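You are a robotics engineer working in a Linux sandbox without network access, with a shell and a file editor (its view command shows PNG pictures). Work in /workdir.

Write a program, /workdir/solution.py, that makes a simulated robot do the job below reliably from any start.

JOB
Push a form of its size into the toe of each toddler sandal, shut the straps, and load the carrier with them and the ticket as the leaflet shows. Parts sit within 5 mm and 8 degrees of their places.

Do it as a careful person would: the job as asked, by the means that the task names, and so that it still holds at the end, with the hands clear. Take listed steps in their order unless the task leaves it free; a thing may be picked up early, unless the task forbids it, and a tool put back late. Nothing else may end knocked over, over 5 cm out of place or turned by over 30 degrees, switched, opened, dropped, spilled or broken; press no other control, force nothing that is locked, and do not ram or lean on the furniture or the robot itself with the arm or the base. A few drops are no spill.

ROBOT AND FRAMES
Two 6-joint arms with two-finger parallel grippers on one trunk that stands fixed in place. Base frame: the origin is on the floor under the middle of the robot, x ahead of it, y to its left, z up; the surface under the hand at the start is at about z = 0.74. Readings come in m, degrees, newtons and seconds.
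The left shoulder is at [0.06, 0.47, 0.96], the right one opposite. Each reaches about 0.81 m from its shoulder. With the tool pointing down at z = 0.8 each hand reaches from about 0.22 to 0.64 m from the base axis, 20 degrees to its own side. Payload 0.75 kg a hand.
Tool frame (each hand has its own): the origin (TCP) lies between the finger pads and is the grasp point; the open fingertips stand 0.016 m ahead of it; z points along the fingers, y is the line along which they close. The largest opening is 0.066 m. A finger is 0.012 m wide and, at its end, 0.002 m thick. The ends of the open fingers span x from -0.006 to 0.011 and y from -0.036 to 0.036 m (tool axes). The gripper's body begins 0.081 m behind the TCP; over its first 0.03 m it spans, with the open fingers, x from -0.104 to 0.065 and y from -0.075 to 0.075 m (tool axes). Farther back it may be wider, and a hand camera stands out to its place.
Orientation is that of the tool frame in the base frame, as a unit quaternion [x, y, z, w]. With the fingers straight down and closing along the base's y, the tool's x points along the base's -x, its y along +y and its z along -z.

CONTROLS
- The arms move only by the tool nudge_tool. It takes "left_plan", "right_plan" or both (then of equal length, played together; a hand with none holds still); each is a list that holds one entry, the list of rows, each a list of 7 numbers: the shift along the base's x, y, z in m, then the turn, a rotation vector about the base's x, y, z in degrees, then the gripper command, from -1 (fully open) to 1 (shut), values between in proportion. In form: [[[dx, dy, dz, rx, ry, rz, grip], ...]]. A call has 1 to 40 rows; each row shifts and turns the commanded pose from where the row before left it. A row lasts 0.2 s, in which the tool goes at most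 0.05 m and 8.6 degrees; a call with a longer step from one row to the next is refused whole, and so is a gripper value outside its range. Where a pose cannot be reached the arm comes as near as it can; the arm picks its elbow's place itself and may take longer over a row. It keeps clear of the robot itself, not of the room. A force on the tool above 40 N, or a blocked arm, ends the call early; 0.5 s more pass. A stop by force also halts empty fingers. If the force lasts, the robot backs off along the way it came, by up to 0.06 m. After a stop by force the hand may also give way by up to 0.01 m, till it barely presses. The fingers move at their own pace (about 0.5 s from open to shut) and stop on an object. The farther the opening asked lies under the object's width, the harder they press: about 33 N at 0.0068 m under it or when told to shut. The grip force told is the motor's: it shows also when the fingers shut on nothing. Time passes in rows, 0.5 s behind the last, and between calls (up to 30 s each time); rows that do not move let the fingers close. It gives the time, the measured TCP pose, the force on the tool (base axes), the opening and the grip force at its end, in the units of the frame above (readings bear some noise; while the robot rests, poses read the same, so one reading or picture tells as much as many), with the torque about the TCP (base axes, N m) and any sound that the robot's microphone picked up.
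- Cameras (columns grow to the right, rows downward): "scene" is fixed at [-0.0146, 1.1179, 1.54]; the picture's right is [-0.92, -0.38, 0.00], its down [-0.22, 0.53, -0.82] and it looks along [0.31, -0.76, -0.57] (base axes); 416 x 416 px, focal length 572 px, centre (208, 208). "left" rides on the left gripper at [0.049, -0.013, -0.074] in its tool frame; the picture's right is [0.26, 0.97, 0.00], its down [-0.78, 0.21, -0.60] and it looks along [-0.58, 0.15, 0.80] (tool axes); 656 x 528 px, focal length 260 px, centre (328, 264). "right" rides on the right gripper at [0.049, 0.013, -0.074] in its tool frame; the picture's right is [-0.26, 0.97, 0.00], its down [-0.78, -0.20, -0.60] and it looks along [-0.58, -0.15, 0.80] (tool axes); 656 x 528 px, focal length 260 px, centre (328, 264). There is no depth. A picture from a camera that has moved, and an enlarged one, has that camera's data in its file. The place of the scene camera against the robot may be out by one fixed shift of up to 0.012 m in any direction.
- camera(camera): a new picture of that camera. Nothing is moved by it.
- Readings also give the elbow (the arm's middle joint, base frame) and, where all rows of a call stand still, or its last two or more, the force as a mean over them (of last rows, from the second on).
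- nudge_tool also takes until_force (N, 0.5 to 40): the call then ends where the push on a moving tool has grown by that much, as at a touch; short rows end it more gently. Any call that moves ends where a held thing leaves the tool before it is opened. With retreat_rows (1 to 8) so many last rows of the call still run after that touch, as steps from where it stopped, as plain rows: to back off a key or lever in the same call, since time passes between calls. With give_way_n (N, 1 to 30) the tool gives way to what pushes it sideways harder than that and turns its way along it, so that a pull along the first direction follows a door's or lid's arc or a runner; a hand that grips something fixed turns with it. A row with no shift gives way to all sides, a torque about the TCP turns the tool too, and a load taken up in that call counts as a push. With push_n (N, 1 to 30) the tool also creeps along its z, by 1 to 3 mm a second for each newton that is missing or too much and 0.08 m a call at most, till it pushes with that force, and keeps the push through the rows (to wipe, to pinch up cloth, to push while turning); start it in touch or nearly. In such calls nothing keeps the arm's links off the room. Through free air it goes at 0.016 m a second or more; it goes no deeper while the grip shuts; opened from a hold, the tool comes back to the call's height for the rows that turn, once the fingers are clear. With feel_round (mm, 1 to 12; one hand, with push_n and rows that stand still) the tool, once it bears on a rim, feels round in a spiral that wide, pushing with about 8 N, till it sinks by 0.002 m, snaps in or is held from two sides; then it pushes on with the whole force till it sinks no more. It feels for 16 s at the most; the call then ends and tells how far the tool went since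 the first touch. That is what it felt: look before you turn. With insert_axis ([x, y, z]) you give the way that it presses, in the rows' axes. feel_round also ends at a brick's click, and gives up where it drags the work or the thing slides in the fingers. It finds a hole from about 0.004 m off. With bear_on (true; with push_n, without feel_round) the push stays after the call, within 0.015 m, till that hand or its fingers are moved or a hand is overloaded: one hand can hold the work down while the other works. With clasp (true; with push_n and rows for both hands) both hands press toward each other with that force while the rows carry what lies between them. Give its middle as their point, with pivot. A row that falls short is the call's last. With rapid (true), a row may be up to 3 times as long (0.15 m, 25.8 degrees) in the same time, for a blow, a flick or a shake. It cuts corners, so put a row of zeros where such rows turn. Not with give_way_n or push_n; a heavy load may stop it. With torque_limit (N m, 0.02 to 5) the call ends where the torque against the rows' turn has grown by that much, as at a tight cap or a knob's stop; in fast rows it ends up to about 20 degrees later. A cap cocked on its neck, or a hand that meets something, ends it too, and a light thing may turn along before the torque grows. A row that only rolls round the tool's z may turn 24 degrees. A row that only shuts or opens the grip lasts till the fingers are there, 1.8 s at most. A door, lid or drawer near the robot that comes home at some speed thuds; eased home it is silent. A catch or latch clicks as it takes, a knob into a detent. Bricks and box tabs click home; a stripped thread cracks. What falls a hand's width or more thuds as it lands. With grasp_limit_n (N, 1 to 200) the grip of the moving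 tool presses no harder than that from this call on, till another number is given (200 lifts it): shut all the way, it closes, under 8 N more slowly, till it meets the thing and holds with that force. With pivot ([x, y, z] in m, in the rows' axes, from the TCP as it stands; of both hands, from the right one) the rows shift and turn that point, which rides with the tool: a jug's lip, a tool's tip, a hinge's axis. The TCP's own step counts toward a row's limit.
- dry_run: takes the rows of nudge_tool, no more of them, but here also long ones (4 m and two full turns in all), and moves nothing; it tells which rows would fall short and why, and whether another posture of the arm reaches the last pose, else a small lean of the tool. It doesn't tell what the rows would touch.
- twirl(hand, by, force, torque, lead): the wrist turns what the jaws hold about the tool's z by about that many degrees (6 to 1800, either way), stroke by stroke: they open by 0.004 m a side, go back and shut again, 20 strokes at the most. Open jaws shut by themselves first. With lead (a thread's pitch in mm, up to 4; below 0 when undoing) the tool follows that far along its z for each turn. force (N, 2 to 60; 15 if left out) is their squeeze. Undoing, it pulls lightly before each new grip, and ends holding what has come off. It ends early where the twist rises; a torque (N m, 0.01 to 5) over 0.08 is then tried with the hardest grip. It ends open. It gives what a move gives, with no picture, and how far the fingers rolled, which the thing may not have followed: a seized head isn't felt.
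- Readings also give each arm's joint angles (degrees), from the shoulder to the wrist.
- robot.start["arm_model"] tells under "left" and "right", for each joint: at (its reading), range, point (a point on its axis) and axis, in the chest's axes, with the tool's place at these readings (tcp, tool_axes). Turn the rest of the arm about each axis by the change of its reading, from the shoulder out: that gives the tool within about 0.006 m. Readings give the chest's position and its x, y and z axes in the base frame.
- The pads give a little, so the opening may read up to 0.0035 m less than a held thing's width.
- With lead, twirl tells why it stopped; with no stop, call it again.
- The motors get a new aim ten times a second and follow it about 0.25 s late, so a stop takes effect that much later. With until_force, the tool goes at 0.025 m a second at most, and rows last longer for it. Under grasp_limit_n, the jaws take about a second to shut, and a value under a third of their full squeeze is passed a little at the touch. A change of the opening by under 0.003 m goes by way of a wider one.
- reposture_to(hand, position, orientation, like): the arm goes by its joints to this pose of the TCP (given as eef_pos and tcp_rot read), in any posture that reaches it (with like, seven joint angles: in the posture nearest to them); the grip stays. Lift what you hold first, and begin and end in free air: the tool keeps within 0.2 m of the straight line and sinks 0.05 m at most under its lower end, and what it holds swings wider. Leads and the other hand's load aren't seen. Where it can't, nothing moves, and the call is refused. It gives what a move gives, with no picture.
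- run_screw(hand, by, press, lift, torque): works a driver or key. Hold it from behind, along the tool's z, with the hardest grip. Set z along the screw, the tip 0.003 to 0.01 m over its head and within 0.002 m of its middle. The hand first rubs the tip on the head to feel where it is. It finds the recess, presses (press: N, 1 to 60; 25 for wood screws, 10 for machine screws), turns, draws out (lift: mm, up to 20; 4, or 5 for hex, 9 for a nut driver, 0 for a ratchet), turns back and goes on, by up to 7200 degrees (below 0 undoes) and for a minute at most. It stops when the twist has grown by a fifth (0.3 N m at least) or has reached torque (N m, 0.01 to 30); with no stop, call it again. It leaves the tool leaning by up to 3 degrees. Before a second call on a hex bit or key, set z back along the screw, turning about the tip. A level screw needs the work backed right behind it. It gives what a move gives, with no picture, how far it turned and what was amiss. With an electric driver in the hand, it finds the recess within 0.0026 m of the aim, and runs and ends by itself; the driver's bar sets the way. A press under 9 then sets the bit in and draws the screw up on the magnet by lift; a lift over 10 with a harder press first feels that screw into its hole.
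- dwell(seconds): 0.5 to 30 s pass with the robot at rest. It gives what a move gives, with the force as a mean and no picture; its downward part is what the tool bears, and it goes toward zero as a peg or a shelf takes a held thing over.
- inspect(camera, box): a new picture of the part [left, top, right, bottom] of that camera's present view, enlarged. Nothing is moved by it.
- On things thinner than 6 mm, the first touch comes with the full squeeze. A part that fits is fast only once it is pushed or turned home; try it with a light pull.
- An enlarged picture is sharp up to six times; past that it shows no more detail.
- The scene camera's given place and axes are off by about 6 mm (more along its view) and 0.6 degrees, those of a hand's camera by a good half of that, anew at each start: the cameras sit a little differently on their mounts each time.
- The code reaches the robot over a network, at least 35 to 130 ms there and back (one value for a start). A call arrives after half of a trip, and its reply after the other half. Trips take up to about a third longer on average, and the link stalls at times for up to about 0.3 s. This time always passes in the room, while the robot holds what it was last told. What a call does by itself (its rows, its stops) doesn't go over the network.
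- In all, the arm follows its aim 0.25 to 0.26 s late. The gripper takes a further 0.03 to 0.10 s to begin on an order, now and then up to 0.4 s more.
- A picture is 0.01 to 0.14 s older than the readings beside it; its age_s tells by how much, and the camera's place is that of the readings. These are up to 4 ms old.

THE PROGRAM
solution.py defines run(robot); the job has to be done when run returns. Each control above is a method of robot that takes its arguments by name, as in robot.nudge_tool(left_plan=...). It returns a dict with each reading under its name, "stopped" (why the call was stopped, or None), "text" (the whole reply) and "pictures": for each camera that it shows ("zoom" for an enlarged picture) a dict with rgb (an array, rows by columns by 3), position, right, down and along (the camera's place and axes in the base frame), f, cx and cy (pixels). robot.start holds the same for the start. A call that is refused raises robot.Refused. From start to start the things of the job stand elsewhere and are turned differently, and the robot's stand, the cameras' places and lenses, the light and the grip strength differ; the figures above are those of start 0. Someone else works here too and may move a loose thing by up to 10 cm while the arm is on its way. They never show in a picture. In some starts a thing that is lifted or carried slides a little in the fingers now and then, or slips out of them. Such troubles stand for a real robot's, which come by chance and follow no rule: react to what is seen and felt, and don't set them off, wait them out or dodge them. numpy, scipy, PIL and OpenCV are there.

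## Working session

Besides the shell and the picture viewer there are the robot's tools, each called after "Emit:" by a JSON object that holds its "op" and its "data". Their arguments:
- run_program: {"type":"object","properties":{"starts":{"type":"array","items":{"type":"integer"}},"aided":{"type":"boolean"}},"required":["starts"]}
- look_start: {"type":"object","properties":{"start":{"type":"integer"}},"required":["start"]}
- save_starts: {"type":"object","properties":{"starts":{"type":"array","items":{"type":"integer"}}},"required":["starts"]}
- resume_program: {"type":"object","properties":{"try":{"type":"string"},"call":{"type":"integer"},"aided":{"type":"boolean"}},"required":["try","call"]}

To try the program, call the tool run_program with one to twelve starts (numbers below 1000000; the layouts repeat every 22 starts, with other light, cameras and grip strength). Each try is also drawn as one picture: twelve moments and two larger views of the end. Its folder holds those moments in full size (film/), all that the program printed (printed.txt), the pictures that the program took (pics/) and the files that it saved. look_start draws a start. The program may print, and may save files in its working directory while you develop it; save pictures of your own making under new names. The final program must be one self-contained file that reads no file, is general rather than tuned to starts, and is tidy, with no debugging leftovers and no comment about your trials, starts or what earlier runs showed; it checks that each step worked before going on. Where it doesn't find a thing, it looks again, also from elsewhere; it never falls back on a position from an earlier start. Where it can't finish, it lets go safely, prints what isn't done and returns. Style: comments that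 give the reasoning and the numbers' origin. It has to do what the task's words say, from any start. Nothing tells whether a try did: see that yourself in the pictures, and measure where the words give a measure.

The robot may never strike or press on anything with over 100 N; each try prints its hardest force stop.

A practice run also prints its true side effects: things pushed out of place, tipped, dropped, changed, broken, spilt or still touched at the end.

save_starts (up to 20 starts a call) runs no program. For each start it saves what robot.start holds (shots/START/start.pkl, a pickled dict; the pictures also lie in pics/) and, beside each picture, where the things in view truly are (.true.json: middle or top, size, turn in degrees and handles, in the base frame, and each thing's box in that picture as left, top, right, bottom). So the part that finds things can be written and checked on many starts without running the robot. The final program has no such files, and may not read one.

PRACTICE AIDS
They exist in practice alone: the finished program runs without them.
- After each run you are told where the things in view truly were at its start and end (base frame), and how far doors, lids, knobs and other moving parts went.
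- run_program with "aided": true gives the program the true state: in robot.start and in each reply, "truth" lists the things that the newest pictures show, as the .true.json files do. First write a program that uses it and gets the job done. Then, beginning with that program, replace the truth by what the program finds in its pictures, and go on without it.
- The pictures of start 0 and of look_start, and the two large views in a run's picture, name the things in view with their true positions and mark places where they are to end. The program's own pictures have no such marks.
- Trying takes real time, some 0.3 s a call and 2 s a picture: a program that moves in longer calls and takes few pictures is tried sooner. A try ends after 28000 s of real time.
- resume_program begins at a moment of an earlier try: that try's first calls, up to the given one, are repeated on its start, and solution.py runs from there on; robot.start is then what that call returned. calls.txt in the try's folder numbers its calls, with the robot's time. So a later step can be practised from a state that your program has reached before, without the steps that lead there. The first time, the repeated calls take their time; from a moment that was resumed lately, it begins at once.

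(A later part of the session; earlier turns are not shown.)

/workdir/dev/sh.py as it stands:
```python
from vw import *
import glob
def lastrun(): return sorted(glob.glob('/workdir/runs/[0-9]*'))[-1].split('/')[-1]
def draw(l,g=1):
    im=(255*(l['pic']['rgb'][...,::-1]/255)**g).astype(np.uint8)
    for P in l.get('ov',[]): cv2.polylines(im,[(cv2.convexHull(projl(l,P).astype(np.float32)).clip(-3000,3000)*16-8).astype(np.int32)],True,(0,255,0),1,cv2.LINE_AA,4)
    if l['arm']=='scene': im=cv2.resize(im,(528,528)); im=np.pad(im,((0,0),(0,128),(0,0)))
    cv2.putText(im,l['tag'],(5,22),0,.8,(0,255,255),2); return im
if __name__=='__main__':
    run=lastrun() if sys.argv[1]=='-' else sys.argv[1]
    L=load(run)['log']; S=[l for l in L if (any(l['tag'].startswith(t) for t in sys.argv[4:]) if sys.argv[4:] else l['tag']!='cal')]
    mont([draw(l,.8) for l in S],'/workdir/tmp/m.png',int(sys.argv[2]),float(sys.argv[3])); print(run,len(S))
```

```bash
cd /workdir/dev && python3 sh.py - 4 .7 0 1 3; cat $(ls -d ../runs/0*|tail -1)/printed.txt | cut -c1-200
```

```text
014_start8 12
---- 0 -10 3 200
loc (357.6 -204.3 740.0 | y111.0 p0.0 r0.0) (357.6 -204.3 740.0 | y110.6 p0.0 r0.0) 0.75 0.24
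at r t40 [ 0.3603 -0.2128  0.7585] err [-0.4 -0.2 -0.5] [-0.  -0.1 -0.1] F [-3.2, -4.5, -2.0] op 0.0603 0.1 []
shut r t42 [ 0.3634 -0.2088  0.7682] err [2.7 3.9 9.2] [ 0.7 -0.8 -0. ] F [-4.7, -3.4, 10.8] op 0.0367 31.5 []
  NOTE t44 ['stopped in row 5 (right hand): the held thing left the tool; the commanded pose is now the measured one'] {'stopped': 'stopped in row 5 (right hand): the held thing left the tool; the com
the right arm was stopped: stopped in row 5 (right hand): the held thing left the tool; the commanded pose is now the measured one
  OFF 0.012124885207969083 1.5227726312398087 time: 46.6
left_eef_pos: [0.2704, 0.4619, 0.9994]
left_tcp_rot: [-0.026, 0.999, -0.043, 0.003]
left_force: [-0.7, 0.0, -1.4]
left_ft_torque: [-0.05, -0.19, -0.02]
left_opening: 0.0657
left_gripper_force: 0.1
left_joint angles: [-2.4, -27.5, 0.0, 128.1, 4.9, 79.2, -0.4]
left_elbow: [-0.025, 0.4633, 1.255]
right_eef_pos: [0.3724, -0.2064, 0.8564]
right_tcp_rot: [0.805, -0.592, -0.019, -0.038]
right_force: [0.5, 0.2, -7.0]
right_ft_torque: [0.24, -0.2, -0.04]
right_opening: 0.0596
right_gripper_force: 0.0
right_joint angles: [38.6, 18.0, 0.0, 106.8, 4.1, 51.6, -71.3]
right_elbow: [0.1753, -0.3776, 1.2299]
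right joints allow a turn about the tool's z of: [240.0, -100.0]
chest position: [0.0, 0.0001, 0.96]
chest axes: [[1.0, 0.0, 0.0], [0.0, 1.0, 0.0], [0.0, 0.0, 1.0]] [ 39.  19. 107.   4.  51. -72.]
---- 0 -10 3 5
loc (357.6 -204.3 740.0 | y110.6 p0.0 r0.0) (360.4 -207.7 740.0 | y110.8 p-0.0 r0.0) 0.55 0.256
at r t60 [ 0.3635 -0.2158  0.7591] err [-0.1  0.3  0.1] [-0.  -0.1  0.2] F [1.9, 1.2, 4.5] op 0.0596 0.0 []
shut r t62 [ 0.3627 -0.2169  0.7579] err [-0.9 -0.8 -1.1] [-0.1 -0.   0.2] F [0.9, -0.2, 4.5] op 0.0453 5.0 []
up r t64 [ 0.3646 -0.2152  0.7735] err [1.  0.9 2.5] [ 0.4 -0.5 -0.2] F [-1.1, 0.5, -9.0] op 0.0453 5.6 []
0 -10 3 5 rel (0.1 -0.4 1.2 | y0.0 p-1.9 r-0.9) abs (361.9 -206.4 755.7 | y110.7 p-2.2 r-1.5) 0.78 0.138
dwell r t71 [ 0.3665 -0.214   0.7759] err [2.9 2.1 4.9] [ 0.6 -0.7 -0.3] F [0.3, 0.8, -6.5] op 0.0453 4.9 []
dwell r t77 [ 0.3681 -0.2123  0.7816] err [ 4.5  3.8 10.6] [ 1.  -1.1  0. ] F [-3.4, -1.1, -1.9] op 0.0166 3.5 []
0 -10 3 5 late rel (-1.5 -2.1 -0.5 | y0.3 p-1.3 r-1.6) abs (367.9 -204.3 762.2 | y111.2 p-1.8 r-3.0) 0.21 0.096
  NOTE t79 ['stops so far: 1, the hardest at 43 N', 'stopped in row 4 (right hand): the force on the tool passed its limit at 43 N (the readings are from after the stop); the commanded pose is now the
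the right arm was stopped: stopped in row 4 (right hand): the force on the tool passed its limit at 43 N (the readings are from after the stop); the commanded pose is now the measured one
  NOTE t80 ['stops so far: 1, the hardest at 43 N'] {'stopped': None, 'stops so far': '1, the hardest at 43 N'}
  NOTE t82 ['stops so far: 1, the hardest at 43 N'] {'stopped': None, 'stops so far': '1, the hardest at 43 N'}
  NOTE t83 ['stops so far: 1, the hardest at 43 N'] {'stopped': None, 'stops so far': '1, the hardest at 43 N'}
---- 30 -8 5 200
  NOTE t84 ['stops so far: 1, the hardest at 43 N'] {'stopped': None, 'stops so far': '1, the hardest at 43 N'}
  NOTE t86 ['stops so far: 1, the hardest at 43 N'] {'stopped': None, 'stops so far': '1, the hardest at 43 N'}
  NOTE t87 ['stops so far: 1, the hardest at 43 N'] {'stopped': None, 'stops so far': '1, the hardest at 43 N'}
loc (360.4 -207.7 740.0 | y110.8 p-0.0 r0.0) (369.8 -205.5 740.0 | y106.6 p-0.0 r0.0) 0.59 0.248
  NOTE t92 ['stops so far: 1, the hardest at 43 N'] {'stopped': None, 'stops so far': '1, the hardest at 43 N'}
  NOTE t92 ['stops so far: 1, the hardest at 43 N'] {'stopped': None, 'stops so far': '1, the hardest at 43 N'}
  NOTE t94 ['stops so far: 1, the hardest at 43 N'] {'stopped': None, 'stops so far': '1, the hardest at 43 N'}
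  NOTE t95 ['stops so far: 1, the hardest at 43 N'] {'stopped': None, 'stops so far': '1, the hardest at 43 N'}
  NOTE t96 ['stops so far: 1, the hardest at 43 N'] {'stopped': None, 'stops so far': '1, the hardest at 43 N'}
  NOTE t97 ['stops so far: 1, the hardest at 43 N'] {'stopped': None, 'stops so far': '1, the hardest at 43 N'}
  NOTE t98 ['stops so far: 1, the hardest at 43 N'] {'stopped': None, 'stops so far': '1, the hardest at 43 N'}
  NOTE t99 ['stops so far: 1, the hardest at 43 N'] {'stopped': None, 'stops so far': '1, the hardest at 43 N'}
  NOTE t100 ['stops so far: 1, the hardest at 43 N'] {'stopped': None, 'stops so far': '1, the hardest at 43 N'}
at r t100 [ 0.3734 -0.2198  0.7589] err [-0.7  0.1  0. ] [ 0.  -0.1  0.2] F [2.0, 0.1, 5.9] op 0.0602 0.0 []
  NOTE t102 ['stops so far: 1, the hardest at 43 N'] {'stopped': None, 'stops so far': '1, the hardest at 43 N'}
shut r t102 [ 0.3742 -0.2198  0.7597] err [0.1 0.2 0.9] [ 0.3 -0.2  0. ] F [2.6, 0.2, 7.0] op 0.043 33.3 []
  NOTE t103 ['stops so far: 1, the hardest at 43 N'] {'stopped': None, 'stops so far': '1, the hardest at 43 N'}
up r t103 [ 0.3748 -0.2201  0.7724] err [ 0.7 -0.1  1.6] [ 0.  -0.5  0.1] F [9.1, 3.2, -9.6] op 0.043 33.1 []
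30 -8 5 200 rel (0.2 0.5 -0.9 | y1.6 p0.5 r-0.2) abs (370.1 -205.5 752.7 | y108.4 p0.7 r-0.6) 0.2 0.12
  NOTE t108 ['stops so far: 2, the hardest at 43 N', 'stopped (right hand): the force on the tool passed its limit at 40 N (the readings are from after the stop); the commanded pose is now the measure
dwell r t108 [ 0.3748 -0.22    0.7765] err [ 0.7 -0.   5.7] [ 0.2 -0.5  0.2] F [-7.3, -2.4, 4.4] op 0.0285 31.9 []
  NOTE t115 ['stops so far: 2, the hardest at 43 N'] {'stopped': None, 'stops so far': '2, the hardest at 43 N'}
dwell r t115 [ 0.3755 -0.2196  0.7768] err [1.4 0.4 5.9] [ 0.3 -0.5  0.3] F [-3.6, -2.0, 4.3] op 0.0282 31.3 []
30 -8 5 200 late rel (0.0 0.0 0.0 | y0.0 p0.0 r0.0) abs (371.3 -205.0 758.0 | y106.9 p-0.1 r-0.6) 0.0 0.0
  NOTE t116 ['stops so far: 3, the hardest at 43 N', 'stopped in row 3 (right hand): the force on the tool passed its limit at 40 N (the readings are from after the stop); the commanded pose is now th
the right arm was stopped: stopped in row 3 (right hand): the force on the tool passed its limit at 40 N (the readings are from after the stop); the commanded pose is now the measured one
  NOTE t118 ['stops so far: 3, the hardest at 43 N'] {'stopped': None, 'stops so far': '3, the hardest at 43 N'}
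  NOTE t119 ['stops so far: 3, the hardest at 43 N'] {'stopped': None, 'stops so far': '3, the hardest at 43 N'}
  NOTE t120 ['stops so far: 3, the hardest at 43 N'] {'stopped': None, 'stops so far': '3, the hardest at 43 N'}
---- 30 -8 5 5
  NOTE t121 ['stops so far: 3, the hardest at 43 N'] {'stopped': None, 'stops so far': '3, the hardest at 43 N'}
  NOTE t125 ['stops so far: 3, the hardest at 43 N'] {'stopped': None, 'stops so far': '3, the hardest at 43 N'}
  NOTE t126 ['stops so far: 3, the hardest at 43 N'] {'stopped': None, 'stops so far': '3, the hardest at 43 N'}
loc (369.8 -205.5 740.0 | y106.6 p-0.0 r0.0) (370.8 -195.3 740.0 | y106.1 p-0.0 r0.0) 0.78 0.232
  NOTE t130 ['stops so far: 3, the hardest at 43 N'] {'stopped': None, 'stops so far': '3, the hardest at 43 N'}
  NOTE t132 ['stops so far: 3, the hardest at 43 N'] {'stopped': None, 'stops so far': '3, the hardest at 43 N'}
  NOTE t133 ['stops so far: 3, the hardest at 43 N'] {'stopped': None, 'stops so far': '3, the hardest at 43 N'}
  NOTE t134 ['stops so far: 3, the hardest at 43 N'] {'stopped': None, 'stops so far': '3, the hardest at 43 N'}
  NOTE t135 ['stops so far: 3, the hardest at 43 N'] {'stopped': None, 'stops so far': '3, the hardest at 43 N'}
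at r t135 [ 0.3747 -0.21    0.7589] err [-0.2 -0.1 -0. ] [-0.2  0.2 -0. ] F [-7.4, -3.4, 5.7] op 0.0601 0.0 []
  NOTE t138 ['stops so far: 3, the hardest at 43 N'] {'stopped': None, 'stops so far': '3, the hardest at 43 N'}
shut r t138 [ 0.3764 -0.2093  0.7591] err [1.4 0.6 0.3] [ 0.1 -0.3 -0.1] F [-7.2, -3.4, 5.0] op 0.0444 5.4 []
  NOTE t139 ['stops so far: 3, the hardest at 43 N'] {'stopped': None, 'stops so far': '3, the hardest at 43 N'}
up r t139 [ 0.3749 -0.2105  0.7733] err [-0.1 -0.6  2.4] [-0.  0.  0.] F [8.8, 4.5, -8.4] op 0.0444 5.7 []
30 -8 5 5 rel (-0.4 1.5 -1.8 | y1.3 p2.0 r0.8) abs (369.4 -196.7 752.6 | y107.5 p2.0 r0.9) 0.23 0.124
  NOTE t146 ['stops so far: 3, the hardest at 43 N'] {'stopped': None, 'stops so far': '3, the hardest at 43 N'}
dwell r t146 [ 0.3742 -0.2107  0.774 ] err [-0.8 -0.8  3.2] [ 0.   0.1 -0. ] F [5.9, 2.9, -7.4] op 0.0444 5.4 []
  NOTE t153 ['stops so far: 3, the hardest at 43 N'] {'stopped': None, 'stops so far': '3, the hardest at 43 N'}
dwell r t153 [ 0.3741 -0.2108  0.775 ] err [-0.8 -0.9  4.2] [ 0. -0.  0.] F [4.0, 2.6, -6.4] op 0.0444 5.4 []
30 -8 5 5 late rel (-0.0 0.3 -1.8 | y1.0 p1.8 r-1.6) abs (369.6 -196.4 754.3 | y107.1 p1.9 r-1.6) 0.23 0.124
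  NOTE t154 ['stops so far: 3, the hardest at 43 N'] {'stopped': None, 'stops so far': '3, the hardest at 43 N'}
  NOTE t156 ['stops so far: 3, the hardest at 43 N'] {'stopped': None, 'stops so far': '3, the hardest at 43 N'}
  NOTE t157 ['stops so far: 3, the hardest at 43 N'] {'stopped': None, 'stops so far': '3, the hardest at 43 N'}
  NOTE t158 ['stops so far: 3, the hardest at 43 N'] {'stopped': None, 'stops so far': '3, the hardest at 43 N'}
---- 30 -8 5 12
  NOTE t160 ['stops so far: 3, the hardest at 43 N'] {'stopped': None, 'stops so far': '3, the hardest at 43 N'}
  NOTE t163 ['stops so far: 3, the hardest at 43 N'] {'stopped': None, 'stops so far': '3, the hardest at 43 N'}
  NOTE t164 ['stops so far: 3, the hardest at 43 N'] {'stopped': None, 'stops so far': '3, the hardest at 43 N'}
loc (370.8 -195.3 740.0 | y106.1 p-0.0 r0.0) (371.2 -194.8 740.0 | y106.2 p-0.0 r0.0) 0.77 0.246
  NOTE t169 ['stops so far: 3, the hardest at 43 N'] {'stopped': None, 'stops so far': '3, the hardest at 43 N'}
  NOTE t170 ['stops so far: 3, the hardest at 43 N'] {'stopped': None, 'stops so far': '3, the hardest at 43 N'}
  NOTE t171 ['stops so far: 3, the hardest at 43 N'] {'stopped': None, 'stops so far': '3, the hardest at 43 N'}
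  NOTE t172 ['stops so far: 3, the hardest at 43 N'] {'stopped': None, 'stops so far': '3, the hardest at 43 N'}
  NOTE t173 ['stops so far: 3, the hardest at 43 N'] {'stopped': None, 'stops so far': '3, the hardest at 43 N'}
  NOTE t174 ['stops so far: 3, the hardest at 43 N'] {'stopped': None, 'stops so far': '3, the hardest at 43 N'}
  NOTE t175 ['stops so far: 3, the hardest at 43 N'] {'stopped': None, 'stops so far': '3, the hardest at 43 N'}
  NOTE t176 ['stops so far: 3, the hardest at 43 N'] {'stopped': None, 'stops so far': '3, the hardest at 43 N'}
  NOTE t177 ['stops so far: 3, the hardest at 43 N'] {'stopped': None, 'stops so far': '3, the hardest at 43 N'}
  NOTE t178 ['stops so far: 3, the hardest at 43 N'] {'stopped': None, 'stops so far': '3, the hardest at 43 N'}
at r t178 [ 0.3755 -0.2095  0.759 ] err [ 0.2 -0.1  0.1] [-0.1 -0.3  0.4] F [-3.8, -3.5, 7.1] op 0.0599 0.1 []
  NOTE t181 ['stops so far: 3, the hardest at 43 N'] {'stopped': None, 'stops so far': '3, the hardest at 43 N'}
shut r t181 [ 0.376  -0.2095  0.7586] err [ 0.6 -0.1 -0.2] [-0.  -0.1  0.2] F [-7.9, -2.7, 5.6] op 0.0441 9.7 []
  NOTE t182 ['stops so far: 3, the hardest at 43 N'] {'stopped': None, 'stops so far': '3, the hardest at 43 N'}
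up r t182 [ 0.3766 -0.2098  0.7711] err [ 1.2 -0.5  0.2] [-0.1 -0.2  0.1] F [7.9, 5.0, -9.1] op 0.0441 10.0 []
30 -8 5 12 rel (0.6 0.5 -1.0 | y1.6 p0.3 r-1.3) abs (371.7 -194.9 751.2 | y107.8 p0.4 r-1.5) 0.24 0.124
  NOTE t189 ['stops so far: 3, the hardest at 43 N'] {'stopped': None, 'stops so far': '3, the hardest at 43 N'}
dwell r t189 [ 0.3756 -0.2099  0.7723] err [ 0.2 -0.5  1.4] [-0.  -0.2  0.1] F [5.6, 2.1, -7.7] op 0.0441 10.4 []
  NOTE t196 ['stops so far: 3, the hardest at 43 N'] {'stopped': None, 'stops so far': '3, the hardest at 43 N'}
dwell r t196 [ 0.3755 -0.2096  0.7731] err [ 0.2 -0.2  2.2] [-0.1 -0.2  0.2] F [3.2, 2.5, -6.2] op 0.0441 10.2 []
30 -8 5 12 late rel (-0.1 1.3 -1.4 | y1.8 p1.1 r0.5) abs (370.2 -195.5 752.8 | y108.2 p1.3 r0.3) 0.24 0.124
  NOTE t197 ['stops so far: 3, the hardest at 43 N'] {'stopped': None, 'stops so far': '3, the hardest at 43 N'}
  NOTE t199 ['stops so far: 3, the hardest at 43 N'] {'stopped': None, 'stops so far': '3, the hardest at 43 N'}
  NOTE t200 ['stops so far: 3, the hardest at 43 N'] {'stopped': None, 'stops so far': '3, the hardest at 43 N'}
  NOTE t202 ['stops so far: 3, the hardest at 43 N'] {'stopped': None, 'stops so far': '3, the hardest at 43 N'}
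---- 30 5 5 5
  NOTE t203 ['stops so far: 3, the hardest at 43 N'] {'stopped': None, 'stops so far': '3, the hardest at 43 N'}
  NOTE t207 ['stops so far: 3, the hardest at 43 N'] {'stopped': None, 'stops so far': '3, the hardest at 43 N'}
  NOTE t208 ['stops so far: 3, the hardest at 43 N'] {'stopped': None, 'stops so far': '3, the hardest at 43 N'}
loc (371.2 -194.8 740.0 | y106.2 p-0.0 r0.0) (370.8 -194.4 740.0 | y106.2 p-0.0 r0.0) 0.47 0.246
  NOTE t212 ['stops so far: 3, the hardest at 43 N'] {'stopped': None, 'stops so far': '3, the hardest at 43 N'}
  NOTE t213 ['stops so far: 3, the hardest at 43 N'] {'stopped': None, 'stops so far': '3, the hardest at 43 N'}
  NOTE t214 ['stops so far: 3, the hardest at 43 N'] {'stopped': None, 'stops so far': '3, the hardest at 43 N'}
  NOTE t216 ['stops so far: 3, the hardest at 43 N'] {'stopped': None, 'stops so far': '3, the hardest at 43 N'}
  NOTE t216 ['stops so far: 3, the hardest at 43 N'] {'stopped': None, 'stops so far': '3, the hardest at 43 N'}
  NOTE t218 ['stops so far: 3, the hardest at 43 N'] {'stopped': None, 'stops so far': '3, the hardest at 43 N'}
  NOTE t219 ['stops so far: 3, the hardest at 43 N'] {'stopped': None, 'stops so far': '3, the hardest at 43 N'}
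  NOTE t220 ['stops so far: 3, the hardest at 43 N'] {'stopped': None, 'stops so far': '3, the hardest at 43 N'}
at r t220 [ 0.371  -0.1978  0.759 ] err [-0.7 -0.   0.1] [0.2 0.2 0.2] F [-3.8, -3.1, 4.7] op 0.0599 0.1 []
  NOTE t222 ['stops so far: 3, the hardest at 43 N'] {'stopped': None, 'stops so far': '3, the hardest at 43 N'}
shut r t222 [ 0.3727 -0.1976  0.7589] err [1.  0.2 0.1] [-0.1 -0.1 -0.2] F [-3.7, -1.5, 2.3] op 0.045 6.4 []
  NOTE t224 ['stops so far: 3, the hardest at 43 N'] {'stopped': None, 'stops so far': '3, the hardest at 43 N'}
up r t224 [ 0.3733 -0.1979  0.7729] err [ 1.6 -0.1  2. ] [-0.2 -0.4 -0.2] F [8.7, 4.2, -9.5] op 0.045 7.1 []
30 5 5 5 rel (0.2 0.4 -1.2 | y1.1 p-1.0 r-0.8) abs (372.1 -194.5 752.8 | y107.1 p-0.8 r-1.1) 0.29 0.138
  NOTE t230 ['stops so far: 3, the hardest at 43 N'] {'stopped': None, 'stops so far': '3, the hardest at 43 N'}
dwell r t230 [ 0.3727 -0.1979  0.7737] err [ 0.9 -0.1  2.8] [-0.2 -0.4 -0.1] F [5.6, 2.8, -7.6] op 0.045 7.0 []
  NOTE t237 ['stops so far: 3, the hardest at 43 N'] {'stopped': None, 'stops so far': '3, the hardest at 43 N'}
dwell r t237 [ 0.3723 -0.1978  0.7745] err [ 0.5 -0.   3.7] [-0.2 -0.3 -0.2] F [3.2, 1.6, -6.6] op 0.045 6.6 []
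30 5 5 5 late rel (0.4 0.9 -1.3 | y1.0 p-0.2 r-1.0) abs (370.4 -194.4 754.4 | y107.1 p0.1 r-1.2) 0.23 0.138
  NOTE t238 ['stops so far: 3, the hardest at 43 N'] {'stopped': None, 'stops so far': '3, the hardest at 43 N'}
  NOTE t240 ['stops so far: 3, the hardest at 43 N'] {'stopped': None, 'stops so far': '3, the hardest at 43 N'}
  NOTE t241 ['stops so far: 3, the hardest at 43 N'] {'stopped': None, 'stops so far': '3, the hardest at 43 N'}
  NOTE t242 ['stops so far: 3, the hardest at 43 N'] {'stopped': None, 'stops so far': '3, the hardest at 43 N'}
---- 15 0 4 10
  NOTE t244 ['stops so far: 3, the hardest at 43 N'] {'stopped': None, 'stops so far': '3, the hardest at 43 N'}
  NOTE t248 ['stops so far: 3, the hardest at 43 N'] {'stopped': None, 'stops so far': '3, the hardest at 43 N'}
  NOTE t249 ['stops so far: 3, the hardest at 43 N'] {'stopped': None, 'stops so far': '3, the hardest at 43 N'}
loc (370.8 -194.4 740.0 | y106.2 p-0.0 r0.0) (370.5 -194.9 740.0 | y106.1 p-0.0 r-0.0) 0.7 0.25
  NOTE t252 ['stops so far: 3, the hardest at 43 N'] {'stopped': None, 'stops so far': '3, the hardest at 43 N'}
  NOTE t253 ['stops so far: 3, the hardest at 43 N'] {'stopped': None, 'stops so far': '3, the hardest at 43 N'}
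  NOTE t254 ['stops so far: 3, the hardest at 43 N'] {'stopped': None, 'stops so far': '3, the hardest at 43 N'}
  NOTE t255 ['stops so far: 3, the hardest at 43 N'] {'stopped': None, 'stops so far': '3, the hardest at 43 N'}
  NOTE t256 ['stops so far: 3, the hardest at 43 N'] {'stopped': None, 'stops so far': '3, the hardest at 43 N'}
  NOTE t257 ['stops so far: 3, the hardest at 43 N'] {'stopped': None, 'stops so far': '3, the hardest at 43 N'}
  NOTE t258 ['stops so far: 3, the hardest at 43 N'] {'stopped': None, 'stops so far': '3, the hardest at 43 N'}
at r t258 [ 0.3716 -0.1986  0.7595] err [-0.1  0.2  0.1] [0.2 0.1 0.1] F [-2.1, -1.0, 3.6] op 0.06 0.1 []
  NOTE t261 ['stops so far: 3, the hardest at 43 N'] {'stopped': None, 'stops so far': '3, the hardest at 43 N'}
shut r t261 [ 0.3721 -0.1988  0.7599] err [0.5 0.  0.4] [-0.   0.1 -0.1] F [-6.5, -3.3, 3.4] op 0.0445 9.3 []
  NOTE t263 ['stops so far: 3, the hardest at 43 N', 'stopped in row 5 (right hand): the held thing left the tool; the commanded pose is now the measured one'] {'stopped': 'stopped in row 5 (right han
the right arm was stopped: stopped in row 5 (right hand): the held thing left the tool; the commanded pose is now the measured one
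  NOTE t264 ['stops so far: 3, the hardest at 43 N'] {'stopped': None, 'stops so far': '3, the hardest at 43 N'}
  NOTE t266 ['stops so far: 3, the hardest at 43 N'] {'stopped': None, 'stops so far': '3, the hardest at 43 N'}
  NOTE t267 ['stops so far: 3, the hardest at 43 N'] {'stopped': None, 'stops so far': '3, the hardest at 43 N'}
---- 0 5 4 10
  NOTE t268 ['stops so far: 3, the hardest at 43 N'] {'stopped': None, 'stops so far': '3, the hardest at 43 N'}
  NOTE t271 ['stops so far: 3, the hardest at 43 N'] {'stopped': None, 'stops so far': '3, the hardest at 43 N'}
  NOTE t272 ['stops so far: 3, the hardest at 43 N'] {'stopped': None, 'stops so far': '3, the hardest at 43 N'}
loc (370.5 -194.9 740.0 | y106.1 p-0.0 r-0.0) (370.8 -192.2 740.0 | y106.7 p-0.0 r-0.0) 0.63 0.246
  NOTE t274 ['stops so far: 3, the hardest at 43 N'] {'stopped': None, 'stops so far': '3, the hardest at 43 N'}
  NOTE t275 ['stops so far: 3, the hardest at 43 N'] {'stopped': None, 'stops so far': '3, the hardest at 43 N'}
  NOTE t276 ['stops so far: 3, the hardest at 43 N'] {'stopped': None, 'stops so far': '3, the hardest at 43 N'}
  NOTE t277 ['stops so far: 3, the hardest at 43 N'] {'stopped': None, 'stops so far': '3, the hardest at 43 N'}
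  NOTE t278 ['stops so far: 3, the hardest at 43 N'] {'stopped': None, 'stops so far': '3, the hardest at 43 N'}
  NOTE t280 ['stops so far: 3, the hardest at 43 N'] {'stopped': None, 'stops so far': '3, the hardest at 43 N'}
  NOTE t280 ['stops so far: 3, the hardest at 43 N'] {'stopped': None, 'stops so far': '3, the hardest at 43 N'}
at r t280 [ 0.3692 -0.1879  0.7604] err [-0.3  0.   0.4] [-0.1  0.3  0.1] F [-7.0, -6.1, 4.2] op 0.0595 0.1 []
  NOTE t283 ['stops so far: 3, the hardest at 43 N'] {'stopped': None, 'stops so far': '3, the hardest at 43 N'}
shut r t283 [ 0.3712 -0.1866  0.7605] err [1.7 1.3 0.5] [ 0.3 -0.4  0.1] F [0.8, 0.9, 2.8] op 0.0417 8.1 []
  NOTE t285 ['stops so far: 3, the hardest at 43 N'] {'stopped': None, 'stops so far': '3, the hardest at 43 N'}
up r t285 [ 0.3702 -0.1879  0.7748] err [0.7 0.  2.8] [ 0.1 -0.2 -0. ] F [5.5, 5.9, -6.3] op 0.0417 8.8 []
0 5 4 10 rel (-0.2 -0.4 -0.8 | y-0.9 p-0.6 r0.8) abs (372.0 -192.3 754.0 | y105.8 p-0.6 r0.5) 0.82 0.158
  NOTE t292 ['stops so far: 3, the hardest at 43 N'] {'stopped': None, 'stops so far': '3, the hardest at 43 N'}
dwell r t292 [ 0.3704 -0.1879  0.7761] err [0.9 0.  4.1] [ 0.1 -0.3 -0. ] F [5.1, 4.5, -6.3] op 0.0417 7.9 []
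  NOTE t298 ['stops so far: 3, the hardest at 43 N'] {'stopped': None, 'stops so far': '3, the hardest at 43 N'}
dwell r t298 [ 0.3704 -0.1877  0.7772] err [0.9 0.3 5.2] [ 0.2 -0.4 -0. ] F [3.7, 3.7, -5.4] op 0.0417 8.1 []
0 5 4 10 late rel (-0.5 -0.2 -1.1 | y-0.6 p-0.7 r1.2) abs (372.2 -192.3 756.1 | y106.0 p-0.8 r0.8) 0.78 0.158
  NOTE t300 ['stops so far: 3, the hardest at 43 N'] {'stopped': None, 'stops so far': '3, the hardest at 43 N'}
  NOTE t301 ['stops so far: 3, the hardest at 43 N'] {'stopped': None, 'stops so far': '3, the hardest at 43 N'}
  NOTE t302 ['stops so far: 3, the hardest at 43 N'] {'stopped': None, 'stops so far': '3, the hardest at 43 N'}
```

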